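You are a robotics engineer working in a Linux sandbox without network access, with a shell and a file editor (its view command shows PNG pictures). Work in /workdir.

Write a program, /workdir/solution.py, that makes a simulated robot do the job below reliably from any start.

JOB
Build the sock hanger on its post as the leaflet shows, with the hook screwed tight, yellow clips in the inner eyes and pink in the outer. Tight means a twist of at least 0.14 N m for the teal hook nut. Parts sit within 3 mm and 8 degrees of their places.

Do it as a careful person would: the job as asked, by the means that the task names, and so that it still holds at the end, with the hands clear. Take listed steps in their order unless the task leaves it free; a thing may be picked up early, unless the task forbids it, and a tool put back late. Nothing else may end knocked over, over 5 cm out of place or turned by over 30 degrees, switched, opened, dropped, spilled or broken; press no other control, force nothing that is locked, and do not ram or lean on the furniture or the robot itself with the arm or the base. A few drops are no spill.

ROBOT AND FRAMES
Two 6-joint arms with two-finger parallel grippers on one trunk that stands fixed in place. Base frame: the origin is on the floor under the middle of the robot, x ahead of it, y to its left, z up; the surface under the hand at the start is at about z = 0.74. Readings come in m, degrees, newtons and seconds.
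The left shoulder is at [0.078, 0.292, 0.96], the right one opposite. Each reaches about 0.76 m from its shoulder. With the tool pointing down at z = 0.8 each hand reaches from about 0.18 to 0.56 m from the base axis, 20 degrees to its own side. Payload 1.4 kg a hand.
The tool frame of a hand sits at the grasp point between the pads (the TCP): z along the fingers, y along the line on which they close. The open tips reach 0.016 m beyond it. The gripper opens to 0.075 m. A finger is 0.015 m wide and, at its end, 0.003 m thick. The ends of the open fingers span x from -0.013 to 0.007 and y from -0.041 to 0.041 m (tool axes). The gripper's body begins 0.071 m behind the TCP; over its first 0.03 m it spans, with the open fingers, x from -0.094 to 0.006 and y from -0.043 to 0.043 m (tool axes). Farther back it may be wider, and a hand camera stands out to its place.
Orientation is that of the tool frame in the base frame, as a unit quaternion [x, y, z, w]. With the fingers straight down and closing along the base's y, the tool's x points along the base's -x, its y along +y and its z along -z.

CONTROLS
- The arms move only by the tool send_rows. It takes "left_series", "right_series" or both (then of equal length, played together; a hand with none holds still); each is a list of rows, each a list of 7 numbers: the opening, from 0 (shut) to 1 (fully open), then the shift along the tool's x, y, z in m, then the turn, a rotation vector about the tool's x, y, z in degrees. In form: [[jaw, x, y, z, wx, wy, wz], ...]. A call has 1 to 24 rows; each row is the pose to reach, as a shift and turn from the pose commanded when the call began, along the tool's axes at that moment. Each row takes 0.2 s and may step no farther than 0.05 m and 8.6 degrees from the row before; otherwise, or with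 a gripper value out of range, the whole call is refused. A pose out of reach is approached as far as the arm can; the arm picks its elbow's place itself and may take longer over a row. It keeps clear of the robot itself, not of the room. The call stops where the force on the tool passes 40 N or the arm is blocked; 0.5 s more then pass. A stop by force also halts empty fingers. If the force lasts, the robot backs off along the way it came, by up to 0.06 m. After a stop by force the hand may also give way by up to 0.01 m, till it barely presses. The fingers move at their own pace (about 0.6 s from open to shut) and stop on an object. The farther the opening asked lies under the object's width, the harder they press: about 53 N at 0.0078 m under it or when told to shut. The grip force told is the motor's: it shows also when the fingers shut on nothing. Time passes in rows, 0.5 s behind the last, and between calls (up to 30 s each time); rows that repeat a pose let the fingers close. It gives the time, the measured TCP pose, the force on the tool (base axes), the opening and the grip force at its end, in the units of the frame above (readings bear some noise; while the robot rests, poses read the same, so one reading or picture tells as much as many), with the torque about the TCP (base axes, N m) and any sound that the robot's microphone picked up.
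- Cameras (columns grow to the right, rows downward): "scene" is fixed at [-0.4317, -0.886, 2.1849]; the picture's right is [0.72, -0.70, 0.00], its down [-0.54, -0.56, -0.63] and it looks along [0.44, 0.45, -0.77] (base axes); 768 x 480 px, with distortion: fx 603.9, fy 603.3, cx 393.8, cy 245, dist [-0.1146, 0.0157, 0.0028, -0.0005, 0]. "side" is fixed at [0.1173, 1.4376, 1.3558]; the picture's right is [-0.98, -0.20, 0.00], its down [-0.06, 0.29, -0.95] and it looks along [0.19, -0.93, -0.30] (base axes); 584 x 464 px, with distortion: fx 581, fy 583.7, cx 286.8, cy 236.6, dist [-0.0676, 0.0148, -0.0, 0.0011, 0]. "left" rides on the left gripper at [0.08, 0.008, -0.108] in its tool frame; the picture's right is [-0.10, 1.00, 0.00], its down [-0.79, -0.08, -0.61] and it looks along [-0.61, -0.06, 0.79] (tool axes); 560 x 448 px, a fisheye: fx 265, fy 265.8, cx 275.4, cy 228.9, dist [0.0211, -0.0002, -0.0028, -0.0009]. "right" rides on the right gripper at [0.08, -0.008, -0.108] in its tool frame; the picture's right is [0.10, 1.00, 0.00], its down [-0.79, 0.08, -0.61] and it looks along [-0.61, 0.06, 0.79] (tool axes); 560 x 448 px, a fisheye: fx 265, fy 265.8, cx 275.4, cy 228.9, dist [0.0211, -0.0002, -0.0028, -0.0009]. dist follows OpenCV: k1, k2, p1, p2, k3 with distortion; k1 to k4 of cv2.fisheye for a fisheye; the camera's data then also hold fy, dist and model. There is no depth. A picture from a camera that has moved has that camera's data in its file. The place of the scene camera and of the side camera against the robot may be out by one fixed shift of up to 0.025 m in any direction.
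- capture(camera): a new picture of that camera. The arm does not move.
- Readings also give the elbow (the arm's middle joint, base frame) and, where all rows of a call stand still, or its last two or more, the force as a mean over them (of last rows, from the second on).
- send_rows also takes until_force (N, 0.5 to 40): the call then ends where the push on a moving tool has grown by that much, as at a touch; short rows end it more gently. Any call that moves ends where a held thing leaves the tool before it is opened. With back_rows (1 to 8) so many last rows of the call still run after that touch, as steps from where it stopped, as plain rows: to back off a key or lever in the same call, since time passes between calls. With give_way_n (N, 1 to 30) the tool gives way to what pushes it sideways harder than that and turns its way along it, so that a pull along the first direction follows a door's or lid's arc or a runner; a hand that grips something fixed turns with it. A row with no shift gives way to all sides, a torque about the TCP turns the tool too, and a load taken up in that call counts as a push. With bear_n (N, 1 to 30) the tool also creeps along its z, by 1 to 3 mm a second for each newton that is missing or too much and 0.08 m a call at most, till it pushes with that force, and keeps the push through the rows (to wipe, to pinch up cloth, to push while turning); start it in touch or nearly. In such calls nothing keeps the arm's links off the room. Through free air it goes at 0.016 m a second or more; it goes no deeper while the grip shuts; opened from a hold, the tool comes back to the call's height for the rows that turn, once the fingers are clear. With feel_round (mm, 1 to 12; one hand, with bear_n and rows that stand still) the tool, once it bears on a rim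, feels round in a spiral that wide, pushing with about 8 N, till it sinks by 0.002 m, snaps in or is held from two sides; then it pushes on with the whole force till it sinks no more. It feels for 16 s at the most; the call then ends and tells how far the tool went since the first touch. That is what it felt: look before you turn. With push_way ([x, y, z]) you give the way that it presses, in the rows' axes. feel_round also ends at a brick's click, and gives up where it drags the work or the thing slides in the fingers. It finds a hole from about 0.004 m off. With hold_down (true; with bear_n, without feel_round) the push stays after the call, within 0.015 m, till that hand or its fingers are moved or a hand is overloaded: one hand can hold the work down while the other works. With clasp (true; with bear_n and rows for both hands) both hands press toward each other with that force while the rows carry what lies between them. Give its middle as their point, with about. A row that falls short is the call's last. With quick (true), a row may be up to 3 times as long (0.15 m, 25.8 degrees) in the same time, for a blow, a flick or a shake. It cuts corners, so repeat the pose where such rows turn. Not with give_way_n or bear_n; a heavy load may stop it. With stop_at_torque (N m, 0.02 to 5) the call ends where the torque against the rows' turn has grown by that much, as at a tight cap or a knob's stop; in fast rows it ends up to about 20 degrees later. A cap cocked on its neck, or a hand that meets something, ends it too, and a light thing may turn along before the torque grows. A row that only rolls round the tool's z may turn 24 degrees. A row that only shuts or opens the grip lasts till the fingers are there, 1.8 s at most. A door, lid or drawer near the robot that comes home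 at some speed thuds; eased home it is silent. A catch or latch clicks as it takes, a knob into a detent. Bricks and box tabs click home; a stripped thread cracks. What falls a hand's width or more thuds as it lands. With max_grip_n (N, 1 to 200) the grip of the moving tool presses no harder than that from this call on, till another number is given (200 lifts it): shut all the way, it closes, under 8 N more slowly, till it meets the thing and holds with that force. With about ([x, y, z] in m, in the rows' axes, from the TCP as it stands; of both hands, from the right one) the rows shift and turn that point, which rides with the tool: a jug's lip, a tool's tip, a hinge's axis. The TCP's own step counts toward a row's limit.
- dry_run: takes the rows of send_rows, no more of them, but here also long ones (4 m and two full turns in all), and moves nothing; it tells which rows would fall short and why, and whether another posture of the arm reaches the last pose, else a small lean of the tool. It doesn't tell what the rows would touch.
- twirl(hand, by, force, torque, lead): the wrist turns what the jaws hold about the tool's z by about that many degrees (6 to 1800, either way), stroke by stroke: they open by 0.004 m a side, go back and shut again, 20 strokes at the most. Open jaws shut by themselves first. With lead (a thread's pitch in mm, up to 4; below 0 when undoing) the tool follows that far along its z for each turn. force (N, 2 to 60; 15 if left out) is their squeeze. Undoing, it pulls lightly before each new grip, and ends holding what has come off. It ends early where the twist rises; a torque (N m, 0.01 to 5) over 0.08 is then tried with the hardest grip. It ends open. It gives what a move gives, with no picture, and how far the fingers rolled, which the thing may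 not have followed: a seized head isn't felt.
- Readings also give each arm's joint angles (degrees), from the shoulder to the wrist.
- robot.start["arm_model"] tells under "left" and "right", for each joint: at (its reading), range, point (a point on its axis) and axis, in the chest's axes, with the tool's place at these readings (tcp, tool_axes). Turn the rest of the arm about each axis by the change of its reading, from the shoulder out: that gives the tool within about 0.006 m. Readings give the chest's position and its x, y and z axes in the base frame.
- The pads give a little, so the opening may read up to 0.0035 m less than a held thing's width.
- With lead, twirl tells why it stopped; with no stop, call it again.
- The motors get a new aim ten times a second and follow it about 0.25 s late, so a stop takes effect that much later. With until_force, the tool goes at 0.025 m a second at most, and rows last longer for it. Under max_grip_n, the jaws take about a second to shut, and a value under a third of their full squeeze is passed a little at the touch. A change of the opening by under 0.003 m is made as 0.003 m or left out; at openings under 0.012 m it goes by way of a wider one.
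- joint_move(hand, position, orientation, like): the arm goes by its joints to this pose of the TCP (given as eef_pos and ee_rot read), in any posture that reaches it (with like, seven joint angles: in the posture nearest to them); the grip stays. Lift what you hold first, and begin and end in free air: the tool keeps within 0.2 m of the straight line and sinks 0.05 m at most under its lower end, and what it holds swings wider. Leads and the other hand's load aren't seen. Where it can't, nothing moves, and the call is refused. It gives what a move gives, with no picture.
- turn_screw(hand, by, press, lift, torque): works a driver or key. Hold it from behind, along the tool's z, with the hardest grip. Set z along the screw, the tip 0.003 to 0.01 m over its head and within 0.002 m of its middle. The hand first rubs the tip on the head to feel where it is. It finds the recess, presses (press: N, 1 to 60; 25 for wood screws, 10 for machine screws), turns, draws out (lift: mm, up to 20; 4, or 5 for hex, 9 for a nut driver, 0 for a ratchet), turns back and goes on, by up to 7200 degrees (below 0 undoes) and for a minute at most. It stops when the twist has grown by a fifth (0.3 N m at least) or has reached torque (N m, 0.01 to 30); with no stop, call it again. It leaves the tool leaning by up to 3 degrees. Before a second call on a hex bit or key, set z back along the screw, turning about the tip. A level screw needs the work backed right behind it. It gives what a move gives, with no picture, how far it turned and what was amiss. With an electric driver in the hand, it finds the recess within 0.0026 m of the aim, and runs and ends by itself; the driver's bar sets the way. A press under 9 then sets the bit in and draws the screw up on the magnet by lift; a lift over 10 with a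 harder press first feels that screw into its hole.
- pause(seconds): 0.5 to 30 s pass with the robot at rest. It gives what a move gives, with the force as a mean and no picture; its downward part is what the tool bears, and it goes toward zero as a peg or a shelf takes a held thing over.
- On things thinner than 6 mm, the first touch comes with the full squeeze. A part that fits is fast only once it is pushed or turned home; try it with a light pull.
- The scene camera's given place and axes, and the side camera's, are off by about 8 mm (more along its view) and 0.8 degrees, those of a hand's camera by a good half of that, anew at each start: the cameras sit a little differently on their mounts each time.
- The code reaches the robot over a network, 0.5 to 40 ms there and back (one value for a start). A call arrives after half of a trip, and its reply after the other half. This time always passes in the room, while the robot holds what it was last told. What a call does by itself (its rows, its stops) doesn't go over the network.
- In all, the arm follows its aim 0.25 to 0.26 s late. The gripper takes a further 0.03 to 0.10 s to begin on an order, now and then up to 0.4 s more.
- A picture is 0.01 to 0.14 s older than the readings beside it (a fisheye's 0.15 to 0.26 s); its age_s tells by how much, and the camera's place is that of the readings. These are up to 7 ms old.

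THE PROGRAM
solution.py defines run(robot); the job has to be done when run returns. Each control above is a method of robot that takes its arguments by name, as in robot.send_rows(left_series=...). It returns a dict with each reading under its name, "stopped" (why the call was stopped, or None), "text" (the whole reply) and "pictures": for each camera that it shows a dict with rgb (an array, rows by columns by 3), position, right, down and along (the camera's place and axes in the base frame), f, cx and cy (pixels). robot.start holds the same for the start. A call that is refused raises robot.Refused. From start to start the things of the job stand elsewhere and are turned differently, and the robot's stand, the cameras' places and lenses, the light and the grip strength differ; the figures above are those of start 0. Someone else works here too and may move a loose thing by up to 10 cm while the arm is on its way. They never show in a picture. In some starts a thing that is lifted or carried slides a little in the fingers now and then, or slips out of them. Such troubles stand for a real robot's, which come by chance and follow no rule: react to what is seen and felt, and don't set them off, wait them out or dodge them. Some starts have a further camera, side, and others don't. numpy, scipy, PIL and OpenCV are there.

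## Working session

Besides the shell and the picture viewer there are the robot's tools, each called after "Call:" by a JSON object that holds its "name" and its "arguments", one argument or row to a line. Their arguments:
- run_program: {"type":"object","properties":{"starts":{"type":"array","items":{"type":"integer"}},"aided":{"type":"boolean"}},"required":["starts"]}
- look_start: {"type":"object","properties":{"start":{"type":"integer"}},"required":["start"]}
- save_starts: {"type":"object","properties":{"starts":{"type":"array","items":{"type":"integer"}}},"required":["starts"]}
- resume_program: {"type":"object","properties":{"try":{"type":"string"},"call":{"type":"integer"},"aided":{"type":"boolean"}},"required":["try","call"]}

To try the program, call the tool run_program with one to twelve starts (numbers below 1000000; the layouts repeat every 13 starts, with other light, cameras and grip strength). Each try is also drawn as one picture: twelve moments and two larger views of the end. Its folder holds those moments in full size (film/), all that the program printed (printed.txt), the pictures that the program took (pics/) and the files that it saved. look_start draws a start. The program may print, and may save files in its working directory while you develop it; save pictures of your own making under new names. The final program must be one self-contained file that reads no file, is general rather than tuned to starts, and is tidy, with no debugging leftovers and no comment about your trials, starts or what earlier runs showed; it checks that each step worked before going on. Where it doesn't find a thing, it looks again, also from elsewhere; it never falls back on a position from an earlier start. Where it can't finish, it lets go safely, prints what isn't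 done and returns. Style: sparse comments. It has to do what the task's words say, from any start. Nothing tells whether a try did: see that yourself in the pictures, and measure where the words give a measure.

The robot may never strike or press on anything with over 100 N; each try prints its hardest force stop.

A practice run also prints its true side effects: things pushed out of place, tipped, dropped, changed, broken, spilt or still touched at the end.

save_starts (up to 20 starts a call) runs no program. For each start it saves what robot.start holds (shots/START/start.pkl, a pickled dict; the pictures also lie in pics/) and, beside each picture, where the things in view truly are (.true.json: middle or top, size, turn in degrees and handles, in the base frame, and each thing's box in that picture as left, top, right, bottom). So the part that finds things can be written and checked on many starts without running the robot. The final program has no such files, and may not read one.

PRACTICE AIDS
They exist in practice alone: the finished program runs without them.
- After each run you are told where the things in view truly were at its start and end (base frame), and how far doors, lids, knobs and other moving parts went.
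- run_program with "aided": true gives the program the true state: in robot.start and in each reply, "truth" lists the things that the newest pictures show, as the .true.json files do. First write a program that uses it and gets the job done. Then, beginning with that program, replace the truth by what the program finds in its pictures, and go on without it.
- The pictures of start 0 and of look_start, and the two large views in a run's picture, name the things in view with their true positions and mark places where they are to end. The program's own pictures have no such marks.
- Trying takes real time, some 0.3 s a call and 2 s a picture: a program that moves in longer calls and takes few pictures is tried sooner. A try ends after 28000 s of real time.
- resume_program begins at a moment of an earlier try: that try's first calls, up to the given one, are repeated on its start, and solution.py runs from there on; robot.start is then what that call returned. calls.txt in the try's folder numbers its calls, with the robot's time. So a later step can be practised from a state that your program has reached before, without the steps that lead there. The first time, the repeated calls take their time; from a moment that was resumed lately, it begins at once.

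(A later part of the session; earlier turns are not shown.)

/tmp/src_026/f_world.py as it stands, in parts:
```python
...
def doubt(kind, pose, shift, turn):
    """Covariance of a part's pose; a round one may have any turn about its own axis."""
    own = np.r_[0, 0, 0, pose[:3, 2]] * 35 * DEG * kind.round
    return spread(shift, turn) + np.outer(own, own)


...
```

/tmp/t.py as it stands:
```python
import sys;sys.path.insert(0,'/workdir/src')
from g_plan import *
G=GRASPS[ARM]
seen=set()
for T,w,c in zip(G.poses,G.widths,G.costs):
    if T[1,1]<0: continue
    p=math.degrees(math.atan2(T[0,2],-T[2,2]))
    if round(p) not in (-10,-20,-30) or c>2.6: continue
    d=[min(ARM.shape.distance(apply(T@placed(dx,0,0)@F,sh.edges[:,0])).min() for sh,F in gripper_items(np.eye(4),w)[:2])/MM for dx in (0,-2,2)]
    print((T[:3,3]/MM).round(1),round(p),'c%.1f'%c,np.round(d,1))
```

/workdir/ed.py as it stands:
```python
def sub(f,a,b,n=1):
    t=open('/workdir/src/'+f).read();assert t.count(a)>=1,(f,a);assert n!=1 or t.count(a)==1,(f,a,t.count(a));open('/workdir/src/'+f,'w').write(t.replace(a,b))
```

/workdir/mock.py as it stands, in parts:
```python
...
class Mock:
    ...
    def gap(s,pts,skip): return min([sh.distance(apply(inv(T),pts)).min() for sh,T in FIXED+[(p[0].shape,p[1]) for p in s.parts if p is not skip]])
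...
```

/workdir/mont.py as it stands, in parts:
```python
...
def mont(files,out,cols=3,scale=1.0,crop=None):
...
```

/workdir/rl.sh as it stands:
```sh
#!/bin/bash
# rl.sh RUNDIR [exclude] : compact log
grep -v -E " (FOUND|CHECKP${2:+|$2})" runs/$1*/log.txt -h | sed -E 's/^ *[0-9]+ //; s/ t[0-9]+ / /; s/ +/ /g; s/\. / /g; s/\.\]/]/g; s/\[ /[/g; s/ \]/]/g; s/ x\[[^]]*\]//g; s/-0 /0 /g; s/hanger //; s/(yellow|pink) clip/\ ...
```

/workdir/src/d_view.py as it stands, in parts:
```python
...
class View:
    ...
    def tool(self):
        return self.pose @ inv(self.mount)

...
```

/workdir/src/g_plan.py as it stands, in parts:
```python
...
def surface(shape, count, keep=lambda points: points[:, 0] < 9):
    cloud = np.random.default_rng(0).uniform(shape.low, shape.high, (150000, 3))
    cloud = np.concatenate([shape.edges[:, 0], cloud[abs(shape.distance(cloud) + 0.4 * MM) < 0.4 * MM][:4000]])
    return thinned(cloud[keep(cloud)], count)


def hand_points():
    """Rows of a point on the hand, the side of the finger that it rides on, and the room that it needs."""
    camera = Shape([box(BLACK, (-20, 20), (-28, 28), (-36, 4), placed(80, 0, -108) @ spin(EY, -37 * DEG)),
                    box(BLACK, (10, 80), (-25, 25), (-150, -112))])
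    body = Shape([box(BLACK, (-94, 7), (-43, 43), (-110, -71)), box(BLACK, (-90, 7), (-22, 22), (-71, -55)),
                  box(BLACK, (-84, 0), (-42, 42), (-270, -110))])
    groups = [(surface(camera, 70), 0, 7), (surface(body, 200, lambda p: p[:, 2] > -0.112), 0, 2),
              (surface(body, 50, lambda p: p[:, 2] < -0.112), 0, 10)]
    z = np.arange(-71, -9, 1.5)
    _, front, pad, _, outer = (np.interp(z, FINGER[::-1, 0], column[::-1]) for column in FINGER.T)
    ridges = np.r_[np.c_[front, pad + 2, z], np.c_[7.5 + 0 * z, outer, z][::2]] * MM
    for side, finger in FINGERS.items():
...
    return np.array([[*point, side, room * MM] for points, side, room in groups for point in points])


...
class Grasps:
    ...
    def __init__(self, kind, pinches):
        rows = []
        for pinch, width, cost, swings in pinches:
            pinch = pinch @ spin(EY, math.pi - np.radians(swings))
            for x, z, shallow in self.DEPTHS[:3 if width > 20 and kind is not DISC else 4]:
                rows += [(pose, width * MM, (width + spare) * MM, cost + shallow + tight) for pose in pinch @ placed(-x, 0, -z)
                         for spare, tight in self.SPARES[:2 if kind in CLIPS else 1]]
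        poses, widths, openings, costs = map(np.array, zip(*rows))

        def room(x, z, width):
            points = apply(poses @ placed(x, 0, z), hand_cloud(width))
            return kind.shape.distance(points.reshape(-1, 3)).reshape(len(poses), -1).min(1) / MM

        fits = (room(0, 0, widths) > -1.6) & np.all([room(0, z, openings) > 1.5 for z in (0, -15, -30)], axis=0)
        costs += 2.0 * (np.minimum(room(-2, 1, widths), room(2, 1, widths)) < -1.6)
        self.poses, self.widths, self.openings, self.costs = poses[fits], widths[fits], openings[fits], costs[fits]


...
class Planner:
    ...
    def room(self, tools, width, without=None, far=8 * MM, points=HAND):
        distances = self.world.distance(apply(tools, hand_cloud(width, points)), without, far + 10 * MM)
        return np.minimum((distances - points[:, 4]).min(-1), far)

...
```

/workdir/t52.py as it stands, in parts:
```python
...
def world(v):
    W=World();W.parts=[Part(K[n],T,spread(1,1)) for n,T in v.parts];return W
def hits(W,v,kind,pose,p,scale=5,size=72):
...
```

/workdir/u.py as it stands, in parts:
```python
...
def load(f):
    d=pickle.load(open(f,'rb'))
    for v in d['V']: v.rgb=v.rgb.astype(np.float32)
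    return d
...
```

```bash
cd /workdir; python3 - <<'EOF'
from ed import sub
sub('g_plan.py','''    z = np.arange(-71, -9, 1.5)
''','''    z = np.arange(-71, 16, 1.5)
''')
sub('g_plan.py','''    ridges = np.r_[np.c_[front, pad + 2, z], np.c_[7.5 + 0 * z, outer, z][::2]] * MM
''','''    ridges = np.r_[np.c_[front, pad + 2, z][z < -9], np.c_[7.5 + 0 * z, outer, z][z < -9][::2]] * MM
    lip = np.c_[front, pad, z][z > -9] * MM
''')
sub('g_plan.py','''        groups += [(surface(finger, 60, lambda p: p[:, 2] > -0.01), side, 0), (ridges * [1, side, 1], side, 3),
                   (surface(finger, 60, lambda p: p[:, 2] < -0.01), side, 3)]''','''        groups += [(surface(finger, 60, lambda p: p[:, 2] > -0.01), side, 0), (lip * [1, side, 1], side, 0),
                   (surface(finger, 60, lambda p: p[:, 2] < -0.01), side, 3), (ridges * [1, side, 1], side, 3)]''')
sub('g_plan.py','''        costs += 2.0 * (np.minimum(room(-2, 1, widths), room(2, 1, widths)) < -1.6)''','''        costs += 2.0 * (np.minimum(room(-2, 1, widths), room(2, 1, widths)) < (-0.7 if kind is ARM else -1.6))''')
EOF
python3 /tmp/t.py; export OMP_NUM_THREADS=1; (timeout 560 python3 mock.py 6 /workdir/dev.py > /tmp/a.txt 2>&1 & timeout 560 python3 t49.py 0 0 7 9 4 2 > /tmp/b.txt 2>&1; wait); tail -n 8 /tmp/a.txt /tmp/b.txt; grep -h -E "MISHAP|PRINT|STUCK|Error|STEP hanger" /tmp/mock6/log.txt | cut -c1-200
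```

```text
[22.3  0.   7. ] -10 c2.2 [-0.8 -1.5  0. ]
[24.2  0.  11.7] -10 c2.4 [-0.1 -0.3 -0.1]
[25.7  0.  14.5] -10 c0.9 [-0.1 -0.1 -0.1]
[27.1  0.  16.8] -10 c1.7 [-0.1 -0.1 -0.1]
[82.2  0.  11.7] -10 c1.2 [-0.1 -0.1 -0.1]
[83.7  0.  14.5] -10 c1.7 [-0.1 -0.1 -0.1]
[85.1  0.  16.8] -10 c2.5 [-0.1 -0.1 -0.1]
==> /tmp/a.txt <==
MOCK hit -2.2 right [ 51. -55. 847.] yellow clip
MOCK hit -2.1 right [-93. -97. 847.] pink clip
MOCK hit -2.2 right [-94. -96. 846.] pink clip
MOCK hit -1.8 right [ 94. -93. 848.] pink clip
MOCK hit -2.3 right [ 94. -93. 847.] pink clip
MOCK hit -2.1 right [ 93.  98. 846.] pink clip
MOCK hit -1.9 right [ 93.  97. 846.] pink clip
mock: sim 890 s, 670 calls, real 367 s

==> /tmp/b.txt <==
5.698587894439697 {'hanger arm': 300, 'clamp disc': 104, 'hook nut': 2724, 'yellow clip': 806, 'pink clip': 806} 718 30
L0 15 18s Ar20>20. Ar20>20. Ar1>0. Al1>0_ Ar10>10. Dr30>30. Nl20>80. screw r p20 sl20/19 Yr1>0. Yr0>0. Yr1>0. Yr1>0. Pr0>0. Pr1>0. Pr1>0. Pr20>20.
L7 15 20s Ar20>20. Ar20>20. Ar0>0. Al1>0_ Ar0>0. Dr20>20. Nl30>70. screw r p20 sl16/18 Yr0>0. Yr0>0. Yr0>0. Yr30>30. Pr0>0. Pr0>0. Pr10>10. Pr20>20.
L9 20 49s Pr42>40. Yr1>8! Yr10>4_ Yr24>60. Ar20>20. Ar20>20. Al0>0_ Ar0>0. Al0>0_ Ar10>10. Dr40>40. Nl26>80. screw r p20 sl11/17 Yr0>0. Yr0>0. Yr2>0. Yr21>20. Pr0>0. Pr0>0. Pr21>20. Pr30>30.
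L4 24 132s Yr13>10. Pr43>40. Pr10>9! Pr4>6_ Pr24>60. Pr28>27! Pr5>4_ Pr24>60. Ar20>20. Ar20>20. Ar20>20. Al0>0_ Ar10>10. Dr30>30. Nl15>18_ Nl32>70. screw r p20 sl14/18 Yr0>0. Yr1>0. Yr0>0. Yr0>0. Pr0>0. Pr0>0. Pr0>0. Pr20>20.
L2 24 141s Yr46>46_ Yr24>60. Yr46>46_ Yr14>70. Yr4>14! Yr11>4_ Yr24>60. Pr18>18! Pr33>50. Ar20>20. Ar20>20. Ar0>0. Al0>0_ Ar10>10. Dr40>40. Nl43>48. screw r p20 sl6/9 Yr0>0. Yr0>0. Yr30>30. Yr30>30. Pr2>0. Pr0>0. Pr31>30. Pr41>40.
 113 c107 t144 MISHAP the yellow clip is not where it was
 119 c119 t163 MISHAP the yellow clip is not where it was
 143 c168 t230 STEP hanger arm [-134.6  370.3  759.3] z[ 0. -0.  1.] x[ 1. -0. -0.] right at [-108.  370.  771.] tilt 20 head -0 c6.0 [ 14.2  14.2 817. ] z[0. 0. 1.] x[0.71 0.71 0.  ]
 155 c188 t253 STEP hanger arm [-134.6  313.3  759.2] z[ 0. -0.  1.] x[ 1. -0. -0.] right at [-108.  313.  771.] tilt 20 head -0 c6.0 [ 14.2 -14.2 817. ] z[0. 0. 1.] x[ 0.71 -0.71  0.  ]
 164 c208 t273 STEP hanger arm [-134.7  199.3  759.4] z[ 0. -0.  1.] x[ 1. -0. -0.] right at [-48. 199. 771.] tilt 0 head -0 c7.2 [-14.2  14.2 817. ] z[0. 0. 1.] x[-0.71  0.71  0.  ]
 174 c228 t295 STEP hanger arm [-134.6  256.4  759.3] z[ 0.   -0.01  1.  ] x[ 1. -0. -0.] left at [-54. 256. 771.] tilt 1 head -0 c15.8 [-135.  370.  759.] z[0. 0. 1.] x[1. 0. 0.]
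 182 c247 t319 STEP hanger arm [-135.9  371.4  759.4] z[ 0.01 -0.    1.  ] x[ 1.    0.   -0.01] right at [-113.  371.  776.] tilt 10 head -180 c10.1 [-14.2 -14.2 817. ] z[0. 0. 1.] x[-0.71 -0.71  0.  
 366 c670 t890 PRINT The sock hanger is built.
```

```bash
cd /workdir; grep -v -E "look|FOUND|CHECKP|odd" /tmp/mock6/log.txt | cut -c1-170 | sed -n '18,44p'
```

```text
  91 c61 t85 STEP yellow clip [ -48.2 -308.4  758.8] z[0.88 0.47 0.1 ] x[-0.47  0.88 -0.03] right at [ -45. -306.  770.] tilt 25 head 2 c7.0 None
  94 c66 t93 confirm yellow clip 1.00 43 abs 0.00 [-0.   0.1  0.2 -4.9 -3.2 -0.4]
  95 c68 t95 confirm yellow clip 1.00 53 abs 0.00 [ 0.2 -0.  -0.1  0.6 -0.3  0.2]
  95 c70 t97 grip 24.4 of 21.2 miss [-0.4 -0.3 -0.2]
  97 c74 t103 confirm yellow clip 0.16 10 abs 0.28 [ 0.9 -1.  -0.1 20.5 -5.4 10.6]
  97 c74 t103 confirm yellow clip 0.41 21 abs 0.03 [ 1.3 -1.4  1.7 14.1 17.8 15.8]
  97 c74 t103 SLID [ -2.2  -1.1  -0.4  -6.1  18.5 -11.2]
  99 c81 t113 confirm yellow clip 0.70 46 abs 0.01 [-0.1 -1.1  3.4 -2.7 -1.7  5.2]
 101 c81 t113 STEP yellow clip [-129.4  -15.1  763.8] z[0.33 0.94 0.04] x[-0.9   0.33 -0.27] right at [-128.  -11.  774.] tilt 2 head -109 c15.0 [-130.4   64.3  759.2] z[
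 103 c86 t121 confirm yellow clip 0.61 46 abs 0.12 [  1.2   0.1  -0.2 -13.9 -52.2   5.7]
 104 c88 t122 confirm yellow clip 0.66 50 abs 0.12 [ -0.2  -0.   -0.2  -0.9 -12.5   0.2]
 104 c90 t124 grip 21.6 of 21.2 miss [-0.2 -0.5  0.2]
 106 c92 t126 confirm yellow clip 0.67 48 abs 0.07 [-0.  -0.3 -0.   2.7  2.5  0.7]
 106 c92 t126 confirm yellow clip 0.76 55 abs 0.03 [ 0.  -0.2 -0.5 11.8  5.5  2.4]
 107 c94 t129 confirm yellow clip 0.67 48 abs 0.07 [ 0.1 -0.2 -0.1  0.6  3.7  0.6]
 107 c94 t129 confirm yellow clip 0.76 54 abs 0.03 [ 0.1 -0.2 -0.6  5.4 10.7  1.7]
 109 c97 t131 confirm yellow clip 0.54 37 abs 0.18 [-0.1 -0.2  0.4  1.7 -0.7 -1.3]
 109 c97 t131 confirm yellow clip 0.78 40 abs 0.04 [ 0.1 -0.1 -0.9 11.7  7.8  0.3]
 109 c97 t131 SLID [-0.2  0.1  0.9  0.3 14.1 -0.5]
 109 c97 t131 seat [ 0.   0.3 -2.3 10.1  6.1 -0.2] [0 0 0]
 110 c100 t133 confirm yellow clip 0.64 49 abs 0.13 [ 0.   0.2  1.3 -0.9  4.3 -0.2]
 110 c100 t133 STEP yellow clip [-130.5   64.6  760.8] z[-0.49  0.87  0.12] x[-0.27 -0.02 -0.96] right at [-138.   77.  770.] tilt 23 head 119 c7.6 [ -95. -313.  817.] z[
 112 c105 t143 confirm yellow clip 0.62 48 abs 0.12 [ 0.   0.3  0.1 -2.1  7.9  1.2]
 113 c107 t144 confirm yellow clip 0.52 46 abs 0.10 [ 0.1 -0.  -0.3 -5.8  9.9  2.8]
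 113 c107 t144 MISHAP the yellow clip is not where it was
 116 c113 t154 confirm yellow clip 0.90 104 abs 0.04 [ 0.1 -0.1 -2.   4.9  9.5  0.5]
 116 c113 t154 STEP yellow clip [-130.4   64.9  759.7] z[-0.46  0.86  0.21] x[-0.48 -0.04 -0.88] right at [-137.   76.  772.] tilt 28 head -62 c8.3 [ -95. -313.  817.] z[
```

Call:
{"name": "run_program", "arguments": {
  "starts": [144,145,149,154],
  "aided": true
}}

```text
start 144: the program ran to its end; ended at 1437 s after 886 calls; force stops 0; side effects: none; picture: runs/027_start144/film.png
truly, at the start (base frame, m): teal hanger arm middle [0.45, 0.11, 0.764], turned 0.0 degrees; yellow sock clip middle [0.414, -0.428, 0.794], turned 141.0 degrees; pink sock clip middle [0.43, -0.519, 0.794], turned -90.0 degrees; teal hanger arm middle [0.45, 0.053, 0.764], turned 0.0 degrees; yellow sock clip middle [0.43, -0.573, 0.794], turned -90.0 degrees; pink sock clip middle [0.43, -0.627, 0.794], turned -90.0 degrees; teal hanger arm middle [0.45, -0.004, 0.764], turned 0.0 degrees; yellow sock clip middle [0.54, -0.519, 0.794], turned -90.0 degrees; pink sock clip middle [0.54, -0.465, 0.794], turned -90.0 degrees; teal hanger arm middle [0.45, -0.061, 0.764], turned 0.0 degrees; yellow sock clip middle [0.566, -0.63, 0.757], turned -117.0 degrees; pink sock clip middle [0.54, -0.573, 0.794], turned -90.0 degrees; white clamp disc middle [0.59, -0.025, 0.761], turned -90.0 degrees; teal hook nut middle [0.388, 0.184, 0.753], turned -152.0 degrees; hanger hub middle [0.525, -0.26, 0.82], turned -90.0 degrees; brown work board middle [0.505, -0.26, 0.778], turned -90.0 degrees
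truly, at the end (base frame, m): teal hanger arm middle [0.455, -0.322, 0.822], turned -137.0 degrees; yellow sock clip middle [0.465, -0.212, 0.804], turned 79.0 degrees; pink sock clip middle [0.424, -0.168, 0.804], turned 13.0 degrees; teal hanger arm middle [0.461, -0.209, 0.822], turned 132.0 degrees; yellow sock clip middle [0.459, -0.319, 0.804], turned -63.0 degrees; pink sock clip middle [0.414, -0.36, 0.804], turned -57.0 degrees; teal hanger arm middle [0.572, -0.214, 0.822], turned 44.0 degrees; yellow sock clip middle [0.566, -0.322, 0.804], turned -60.0 degrees; pink sock clip middle [0.608, -0.365, 0.804], turned -158.0 degrees; teal hanger arm middle [0.57, -0.326, 0.822], turned -46.0 degrees; yellow sock clip middle [0.569, -0.218, 0.804], turned 170.0 degrees; pink sock clip middle [0.612, -0.175, 0.804], turned -85.0 degrees; white clamp disc middle [0.515, -0.268, 0.831], turned -121.0 degrees; teal hook nut middle [0.514, -0.268, 0.875], turned 147.0 degrees; hanger hub middle [0.515, -0.268, 0.82], turned -92.0 degrees; brown work board middle [0.495, -0.268, 0.778], turned -91.0 degrees
truly, parts that move: teal gift box left lid wing turns from 90 (shut) to 0 (open) degrees: 0 at the start, 0 to 0 on the way, 0 at the end; teal gift box lid turns from 90 (shut) to 0 (open) degrees: -0 at the start, -0 to -0 on the way, -0 at the end; teal gift box lid flap turns from 90 (shut) to 0 (open) degrees: 0 at the start, 0 to 0 on the way, 0 at the end

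start 145: the program ran to its end; ended at 1327 s after 842 calls; force stops 0; side effects: none; picture: runs/027_start145/film.png
truly, at the start (base frame, m): teal hanger arm middle [0.45, 0.16, 0.764], turned 0.0 degrees; yellow sock clip middle [0.438, -0.308, 0.757], turned 117.0 degrees; pink sock clip middle [0.43, -0.469, 0.794], turned -90.0 degrees; teal hanger arm middle [0.45, 0.103, 0.764], turned 0.0 degrees; yellow sock clip middle [0.407, -0.511, 0.757], turned 28.0 degrees; pink sock clip middle [0.43, -0.577, 0.794], turned -90.0 degrees; teal hanger arm middle [0.45, 0.046, 0.764], turned 0.0 degrees; yellow sock clip middle [0.54, -0.469, 0.794], turned -90.0 degrees; pink sock clip middle [0.584, -0.417, 0.757], turned -55.0 degrees; teal hanger arm middle [0.45, -0.011, 0.764], turned 0.0 degrees; yellow sock clip middle [0.514, -0.576, 0.757], turned 134.0 degrees; pink sock clip middle [0.54, -0.523, 0.794], turned -90.0 degrees; white clamp disc middle [0.59, 0.025, 0.761], turned -90.0 degrees; teal hook nut middle [0.628, 0.137, 0.762], turned -60.0 degrees; hanger hub middle [0.525, -0.21, 0.82], turned -90.0 degrees; brown work board middle [0.505, -0.21, 0.778], turned -90.0 degrees
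truly, at the end (base frame, m): teal hanger arm middle [0.468, -0.266, 0.822], turned -135.0 degrees; yellow sock clip middle [0.472, -0.156, 0.804], turned -131.0 degrees; pink sock clip middle [0.43, -0.114, 0.804], turned -94.0 degrees; teal hanger arm middle [0.581, -0.267, 0.822], turned -45.0 degrees; yellow sock clip middle [0.471, -0.262, 0.804], turned 114.0 degrees; pink sock clip middle [0.429, -0.304, 0.804], turned -63.0 degrees; teal hanger arm middle [0.582, -0.154, 0.822], turned 45.0 degrees; yellow sock clip middle [0.577, -0.263, 0.804], turned -112.0 degrees; pink sock clip middle [0.62, -0.115, 0.804], turned -34.0 degrees; teal hanger arm middle [0.469, -0.153, 0.822], turned 135.0 degrees; yellow sock clip middle [0.578, -0.158, 0.804], turned 171.0 degrees; pink sock clip middle [0.62, -0.305, 0.804], turned -128.0 degrees; white clamp disc middle [0.524, -0.211, 0.831], turned -47.0 degrees; teal hook nut middle [0.525, -0.21, 0.875], turned 152.0 degrees

start 149: the program ran to its end; ended at 1088 s after 706 calls; force stops 0; side effects: none; picture: runs/027_start149/film.png
truly, at the start (base frame, m): teal hanger arm middle [0.35, 0.11, 0.764], turned 0.0 degrees; yellow sock clip middle [0.33, -0.465, 0.794], turned -90.0 degrees; pink sock clip middle [0.33, -0.519, 0.794], turned -90.0 degrees; teal hanger arm middle [0.35, 0.053, 0.764], turned 0.0 degrees; yellow sock clip middle [0.357, -0.579, 0.757], turned 118.0 degrees; pink sock clip middle [0.309, -0.615, 0.757], turned -106.0 degrees; teal hanger arm middle [0.35, -0.004, 0.764], turned 0.0 degrees; yellow sock clip middle [0.44, -0.519, 0.794], turned -90.0 degrees; pink sock clip middle [0.44, -0.465, 0.794], turned -90.0 degrees; teal hanger arm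 middle [0.35, -0.061, 0.764], turned 0.0 degrees; yellow sock clip middle [0.44, -0.627, 0.794], turned -90.0 degrees; pink sock clip middle [0.44, -0.573, 0.794], turned -90.0 degrees; white clamp disc middle [0.49, -0.025, 0.761], turned -90.0 degrees; teal hook nut middle [0.461, 0.146, 0.754], turned 42.0 degrees; hanger hub middle [0.425, -0.26, 0.82], turned -90.0 degrees; brown work board middle [0.405, -0.26, 0.778], turned -90.0 degrees
truly, at the end (base frame, m): teal hanger arm middle [0.48, -0.318, 0.822], turned -45.0 degrees; yellow sock clip middle [0.37, -0.312, 0.804], turned -9.0 degrees; pink sock clip middle [0.327, -0.354, 0.804], turned -10.0 degrees; teal hanger arm middle [0.482, -0.205, 0.822], turned 44.0 degrees; yellow sock clip middle [0.476, -0.314, 0.804], turned -34.0 degrees; pink sock clip middle [0.332, -0.163, 0.804], turned 178.0 degrees; teal hanger arm middle [0.367, -0.315, 0.822], turned -136.0 degrees; yellow sock clip middle [0.373, -0.206, 0.804], turned 161.0 degrees; pink sock clip middle [0.519, -0.357, 0.804], turned -85.0 degrees; teal hanger arm middle [0.37, -0.202, 0.822], turned 134.0 degrees; yellow sock clip middle [0.478, -0.209, 0.804], turned -70.0 degrees; pink sock clip middle [0.521, -0.166, 0.804], turned -41.0 degrees; white clamp disc middle [0.424, -0.26, 0.831], turned -169.0 degrees; teal hook nut middle [0.424, -0.26, 0.875], turned 161.0 degrees; hanger hub middle [0.424, -0.26, 0.82], turned -92.0 degrees; brown work board middle [0.404, -0.26, 0.778], turned -90.0 degrees

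start 154: the program ran to its end; ended at 1701 s after 1000 calls; force stops 0; side effects: hanger hub tipped; picture: runs/027_start154/film.png
truly, at the start (base frame, m): teal hanger arm middle [0.4, 0.21, 0.764], turned 0.0 degrees; yellow sock clip middle [0.38, -0.365, 0.794], turned -90.0 degrees; pink sock clip middle [0.409, -0.419, 0.757], turned -107.0 degrees; teal hanger arm middle [0.4, 0.153, 0.764], turned 0.0 degrees; yellow sock clip middle [0.38, -0.473, 0.794], turned -90.0 degrees; pink sock clip middle [0.38, -0.527, 0.794], turned -90.0 degrees; teal hanger arm middle [0.4, 0.096, 0.764], turned 0.0 degrees; yellow sock clip middle [0.49, -0.419, 0.794], turned -90.0 degrees; pink sock clip middle [0.49, -0.365, 0.794], turned -90.0 degrees; teal hanger arm middle [0.4, 0.039, 0.764], turned 0.0 degrees; yellow sock clip middle [0.49, -0.527, 0.794], turned -90.0 degrees; pink sock clip middle [0.49, -0.473, 0.794], turned -90.0 degrees; white clamp disc middle [0.54, 0.075, 0.761], turned -90.0 degrees; teal hook nut middle [0.621, 0.208, 0.752], turned -13.0 degrees; hanger hub middle [0.475, -0.16, 0.82], turned -90.0 degrees; brown work board middle [0.455, -0.16, 0.778], turned -90.0 degrees
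truly, at the end (base frame, m): teal hanger arm middle [0.474, -0.231, 0.865], turned -101.0 degrees; yellow sock clip middle [0.534, -0.19, 0.78], turned 113.0 degrees; pink sock clip middle [0.489, -0.527, 0.794], turned 70.0 degrees; teal hanger arm middle [0.549, -0.189, 0.791], turned -26.0 degrees; yellow sock clip middle [0.464, -0.229, 0.849], turned -98.0 degrees; pink sock clip middle [0.379, -0.527, 0.794], turned -94.0 degrees; teal hanger arm middle [0.501, -0.084, 0.805], turned 81.0 degrees; yellow sock clip middle [0.49, -0.092, 0.793], turned 58.0 degrees; pink sock clip middle [0.378, -0.473, 0.794], turned -57.0 degrees; teal hanger arm middle [0.429, -0.126, 0.878], turned 152.0 degrees; yellow sock clip middle [0.421, -0.132, 0.861], turned 115.0 degrees; pink sock clip middle [0.379, -0.098, 0.758], turned 165.0 degrees; white clamp disc middle [0.494, -0.156, 0.841], turned 6.0 degrees; teal hook nut middle [0.522, -0.148, 0.874], turned -45.0 degrees; yellow duster middle [0.47, -0.907, 0.979], its own corners [[0.463, -0.807, 0.892], [0.456, -1.001, 0.898], [0.487, -0.996, 0.898], [0.471, -0.807, 0.905]], 8% lying open
```

```bash
cd /workdir; for s in 144 145 149 154; do echo "== $s"; ./rl.sh 027_start$s "look|twist|TRUTH|confirm|line|odd" | grep -E "MISHAP|SLID|BOARD|STOPPED|STUCK|PRINT|SOUND|ENOUGH|Error" | head -40 | cut -c1-110; done
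```

```text
== 144
c84 STUCK 1 ['[20.5 -359.8 759.9] z[-0.89 0.45 0.12]']
c91 STUCK 2 ['[21 -360.1 759.7] z[-0.89 0.44 0.12]']
c99 BOARD MOVED [-27 3 0] -3.0
c114 BOARD MOVED [-12 0 0] -5.0
c127 MISHAP the yellow is not where it was
c213 BOARD MOVED [17 -6 0] -3.0
c228 BOARD MOVED [5 -2 0] -2.0
c389 BOARD MOVED [1 -1 -1] -2.0
c403 MISHAP the hook nut is not where it was
c566 STOPPED stopped in row 9 (right hand): the torque grew by the amount asked; the commanded pose is now the
c746 BOARD MOVED [-1 1 -1] -2.0
c748 BOARD MOVED [0 0 2] -2.0
c819 BOARD MOVED [2 -1 0] -2.0
c855 BOARD MOVED [3 -2 0] -1.0
c869 BOARD MOVED [2 0 0] -1.0
c886 PRINT The sock is built.
== 145
c308 BOARD MOVED [0 0 -2] 0.0
c310 BOARD MOVED [0 0 2] 0.0
c400 BOARD MOVED [0 0 -2] 0.0
c402 BOARD MOVED [0 0 2] 0.0
c459 SLID [6.8 -0.5 -3.1 -4.9 -10.5 -2.8]
c608 BOARD MOVED [0 0 -3] 0.0
c609 BOARD MOVED [0 0 3] 0.0
c679 SLID [-1.2 0 2.3 0.1 0.8 -0.1]
c817 BOARD MOVED [0 0 -3] 0.0
c819 BOARD MOVED [0 0 3] 0.0
c842 PRINT The sock is built.
== 149
c80 MISHAP the yellow is askew in the fingers
c215 MISHAP the arm did not go in
c706 PRINT The sock is built.
== 154
c306 MISHAP the hand was held up
c595 SLID [-0.5 0.1 -1.3 -0.8 -8.2 -0.1]
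c611 BOARD MOVED [-1 0 -5] 0.0
c613 BOARD MOVED [-8 2 26] 0.0
c614 BOARD MOVED [-2 -1 -4] 0.0
c615 MISHAP the arm is not where it was
c616 BOARD MOVED [0 -6 0] 0.0
c645 BOARD MOVED [1 4 1] 0.0
c646 BOARD MOVED [-1 -2 -1] 0.0
c703 MISHAP the arm is not where it was
c751 BOARD MOVED [-2 5 1] 0.0
c754 BOARD MOVED [-1 1 -1] 0.0
c754 MISHAP the arm is not where it was
c835 BOARD MOVED [9 -2 0] 0.0
c845 MISHAP the arm is not where it was
c846 BOARD MOVED [5 -1 -1] 0.0
c848 BOARD MOVED [5 6 -2] 0.0
c860 BOARD MOVED [-2 -2 1] 0.0
c861 BOARD MOVED [3 1 -1] 0.0
c870 BOARD MOVED [6 5 1] 0.0
c871 BOARD MOVED [10 1 -1] 0.0
c874 BOARD MOVED [1 -4 0] 0.0
c899 BOARD MOVED [-20 0 2] 0.0
c902 BOARD MOVED [5 -6 -4] 0.0
c903 BOARD MOVED [4 1 0] 0.0
c911 STUCK 1 []
c913 BOARD MOVED [-1 -1 1] 0.0
c931 STUCK 2 []
c952 STUCK 3 []
c971 STUCK 4 []
c990 STUCK 5 []
c1000 ENOUGH
```

```bash
cd /workdir; ./rl.sh 027_start154 "twist" | awk '{c=substr($1,2)+0; if (c>=585 && c<=617) print}'; awk '/^--- /{p=($2>=609 && $2<=614)} p' runs/027_start154/replies.txt | grep -E "^---|right_(contact|eef_pos|width|torque)|sound|heard" | cut -c1-100
```

```text
c586 grip 19.9 of 21.2 miss [-0.8 -0.4 -0.4]
c588 look r 0.93 543 span 9 [0.9 0.3 0 0.1 -0.1 0]
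c588 cf pink 0.85 45 abs 0.00 [0.4 0.1 0.2 -0.1 -0.2 6.2]
c588 TRUTH [-94 -260 867] yaw 4 tilt 0 m-t [0.5 0.7 0.2]
c591 look r 0.94 321 span 9 [0.3 -1.9 0.1 -0.2 -0.1 -0.1]
c591 cf pink 0.75 33 abs 0.00 [0.2 -0.2 0.4 -0.5 -0.8 -4.7]
c591 cf pink 0.67 29 abs 0.00 [-0.2 0.1 1.5 -0.8 -0.4 -2.1]
c591 TRUTH [-91 93 876] yaw -60 tilt 1 m-t [-0.1 0.1 0.9]
c593 look r 0.89 297 span 9 [0.4 -0.3 -0.2 0 -0.1 0.1]
c593 cf pink 0.83 39 abs 0.00 [0.3 -0.3 0.3 -0.4 -0.8 13.8]
c593 TRUTH [-93 98 866] yaw -60 tilt 2 m-t [0.1 -0.1 -0.1]
c593 cf arm 0.90 54 abs 0.00 [-0.1 -0.1 0.1 -0.1 -0.1 -0.1]
c593 line 60 [0.2 1 -0.3] [0.3 0.1]
c595 look r 0.89 277 span 9 [-0.1 -0.1 -0.2 0 0 -0]
c595 cf pink 0.71 29 abs 0.00 [0.4 -0.6 0.3 -2.2 -1.4 2.8]
c595 cf pink 0.94 44 abs 0.00 [0.4 -0.4 1.3 -5.9 -5.8 2.7]
c595 SLID [-0.5 0.1 -1.3 -0.8 -8.2 -0.1]
c595 TRUTH [-93 97 851] yaw -60 tilt 1 m-t [2.6 -2.1 2.1]
c595 cf arm 0.94 63 abs 0.00 [0.1 -0.2 0.1 -0.2 -0.1 -0.1]
c595 line 46 [4.7 -4.1 1.3] [-5.1 -5.3]
c598 look r 0.93 259 span 9 [0 -0.8 0 -0.1 0 0]
c598 cf pink 0.74 37 abs 0.00 [-0.7 0.9 0.8 5.6 3.9 -9.9]
c598 cf pink 0.78 39 abs 0.00 [-0.4 0.5 -0.1 5.7 4.2 -11.7]
c598 TRUTH [-95 101 875] yaw -70 tilt 8 m-t [0 0.1 2]
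c600 look r 0.93 294 span 9 [0.1 -0.4 -0.1 0 0 -0.1]
c600 cf pink 0.72 34 abs 0.00 [0.3 0 -0.7 3.5 -4.7 -39.2]
c600 cf pink 0.74 28 abs 0.00 [-0.6 0.6 0.5 3.2 0 -10.4]
c600 TRUTH [-91 96 876] yaw -66 tilt 2 m-t [2.9 -2.9 1]
c602 look r 0.91 254 span 9 [0.2 -0.4 -0.2 -0.1 0 0]
c602 cf pink 0.82 36 abs 0.00 [-0.2 0.2 0.1 0 -0.4 -7.1]
c602 TRUTH [-95 102 875] yaw -70 tilt 9 m-t [1.1 -2.3 1.2]
c604 look r 0.94 255 span 9 [0 -0.5 -0.1 -0.1 0 -0]
c604 cf pink 0.77 36 abs 0.00 [-0.2 0.4 0 2.7 1.2 2.4]
c604 cf pink 0.79 30 abs 0.00 [-0.4 0.5 1.2 -0.6 -1.2 12.8]
c604 TRUTH [-97 102 864] yaw -70 tilt 9 m-t [0.5 -1.2 1]
c604 cf arm 0.82 36 abs 0.05 [0 -0.1 0 -0.1 -0.1 0]
c604 line 60 [-2.6 2.2 -0.8] [2.6 1.8]
c607 look r 0.94 249 span 9 [0.1 -0.3 0 -0.1 0 0]
c607 cf pink 0.95 40 abs 0.00 [-0.2 0.2 -0.1 0.6 -0.6 -8.7]
c607 TRUTH [-96 102 866] yaw -70 tilt 5 m-t [1.6 -2.9 1.6]
c607 cf arm 0.91 49 abs 0.02 [0.1 -0.3 0 0 -0.1 0.1]
c607 line 60 [1.6 -2.3 1.8] [-2.4 -1.4]
c610 look r 0.92 247 span 9 [-0.1 0 -0.1 0 0 0]
c610 cf pink 0.83 35 abs 0.00 [-0.2 0.1 0.3 0.3 0 -5.2]
c610 TRUTH [-97 100 864] yaw -70 tilt 8 m-t [1.9 -2.9 1.5]
c610 cf arm 0.86 44 abs 0.02 [0.1 0 0 -0.1 -0.1 -0]
c610 line 60 [-0.3 -2.9 -0.2] [-0.1 0.3]
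c611 BOARD MOVED [-1 0 -5] 0.0
c612 look r 0.93 242 span 9 [0.2 -0.5 0.5 0 0 -0.1]
c612 cf pink 1.00 34 abs 0.00 [-0.2 0.2 0.3 -0.1 -0.5 -1.5]
c612 TRUTH [-96 102 855] yaw -71 tilt 8 m-t [1.7 -3.2 2.2]
c612 cf arm 0.58 33 abs 0.09 [-0.6 0.5 -0.6 -0.1 0 0.4]
c612 line 46 [2.3 -1.1 5.6] [0 -0.7]
c613 BOARD MOVED [-8 2 26] 0.0
c614 BOARD MOVED [-2 -1 -4] 0.0
c615 look r 0.90 241 span 9 [1.5 -1 -0.1 -0.1 -0.1 -0.2]
c615 cf pink 0.95 41 abs 0.00 [0.4 -0.2 -0.1 -1.3 -1.5 15.4]
c615 TRUTH [-81 106 853] yaw -70 tilt 12 m-t [-8.5 -1.2 1.4]
c615 cf arm 0.12 6 abs 0.26 [0 0 -0.1 0 0 -0]
c615 MISHAP the arm is not where it was
c616 BOARD MOVED [0 -6 0] 0.0
--- 609 send_rows {} 
right_eef_pos: [0.3807, -0.068, 0.906]
right_contact_force: [-0.3, 1.0, 1.6]
right_torque: [-0.02, 0.04, -0.04]
right_width: 0.0199
--- 611 send_rows {} 
right_eef_pos: [0.3796, -0.0645, 0.897]
right_contact_force: [1.4, -0.7, 3.5]
right_torque: [-0.05, 0.02, 0.03]
right_width: 0.0199
--- 613 send_rows {} 
right_eef_pos: [0.3829, -0.0629, 0.894]
right_contact_force: [-0.9, -2.2, 18.1]
right_torque: [-0.45, -0.43, -0.14]
right_width: 0.0199
--- 614 joint_move {'hand': 'right', 'position': [0.3829069051249417, -0.06291002723848585, 0.894003
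right_eef_pos: [0.3833, -0.0619, 0.8938]
right_contact_force: [-4.2, -1.1, -0.9]
right_torque: [0.07, -0.03, 0.05]
right_width: 0.0199
```

```bash
cd /workdir; python3 vc.py 027_start154 1.0 p 599 603 606 608 610 612 615 622
```

```text
(no output)
```

View /workdir/v/a.png

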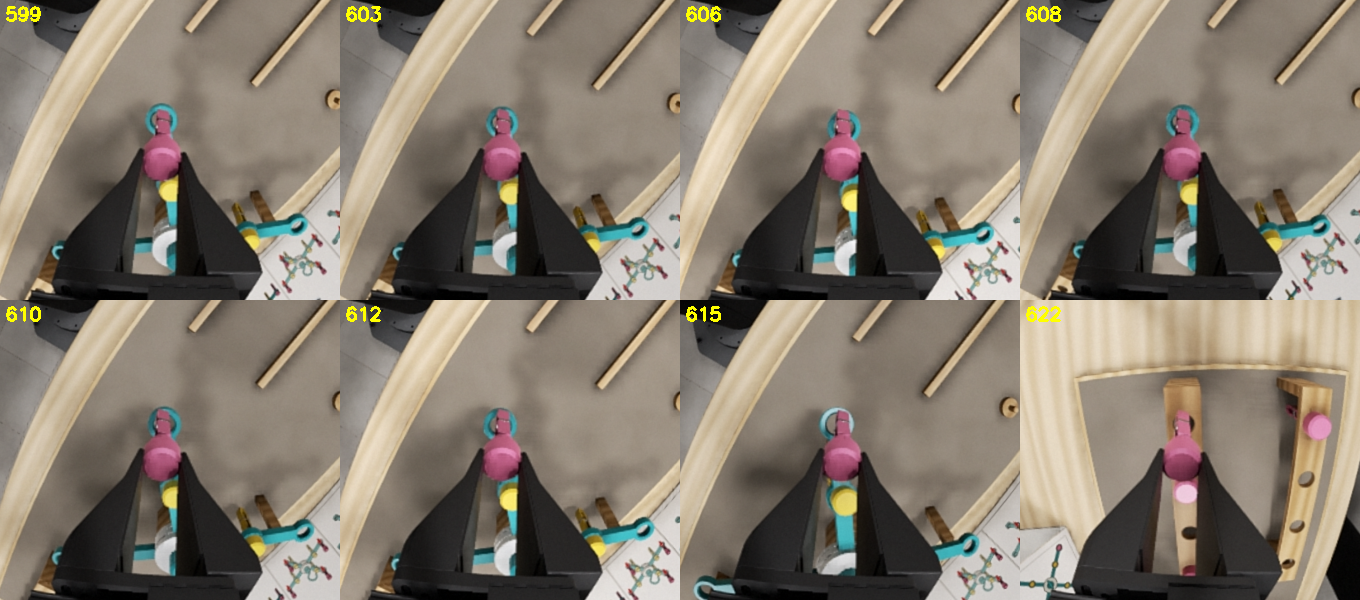

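```bash
cd /workdir; cat > t60.py <<'EOF'
"""t60.py RUN refcall calls...: held part drawn with the hold of refcall (top) and the hold of that time, refitted (bottom)"""
from t52 import *
R=glob.glob('/workdir/runs/'+sys.argv[1])[0]
def held(v):
    W=world(v);return W,min(W.parts,key=lambda p:np.linalg.norm((p.pose-v.tool)[:3,3]))
v=load(R,int(sys.argv[2]));W,p=held(v);H0=inv(v.tool)@p.pose;top=[];bot=[]
for c in sys.argv[3:]:
    v=load(R,int(c));W,p=held(v)
    for L,T in ((top,v.tool@H0),(bot,p.pose)):
        f=W.fit(p.kind,[v],T,doubt(p.kind,T,.5,.5),p,spans=(6,3));print(c,'%.2f'%f.share,f.count,gap(f.pose,T)/U,(inv(v.tool)@f.pose)[:3,2].round(2))
        L.append(hits(W,v,p.kind,f.pose,p,4,86))
mont(top+bot,'v/a.png',len(top),1)
EOF
python3 t60.py 027_start154 593 595 602 607 612
```

```text
595 0.66 27 [ 0.07 -0.13  0.13 -0.38  0.07 13.82] [ 0.02 -0.   -1.  ]
595 0.67 28 [ 0.14 -0.04  0.08  0.01 -0.18 -9.72] [ 0.02 -0.01 -1.  ]
602 0.83 38 [-0.08  0.01  0.12  0.35  0.27  2.28] [ 0.01  0.   -1.  ]
602 0.83 39 [-0.12 -0.04  0.21  0.06  0.04  9.18] [ 0.15 -0.03 -0.99]
607 0.86 38 [-0.14  0.07  0.14 -0.13  1.17 -6.88] [ 0.01  0.01 -1.  ]
607 0.67 30 [-0.17 -0.03 -0.02 -0.08  0.35 -9.47] [ 0.09 -0.01 -1.  ]
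612 0.88 38 [-0.08 -0.06  0.05 -0.18  0.21  0.38] [ 0.02  0.   -1.  ]
612 0.81 34 [-0.1   0.06  0.01 -0.06  0.11 -2.95] [ 0.14 -0.01 -0.99]
```

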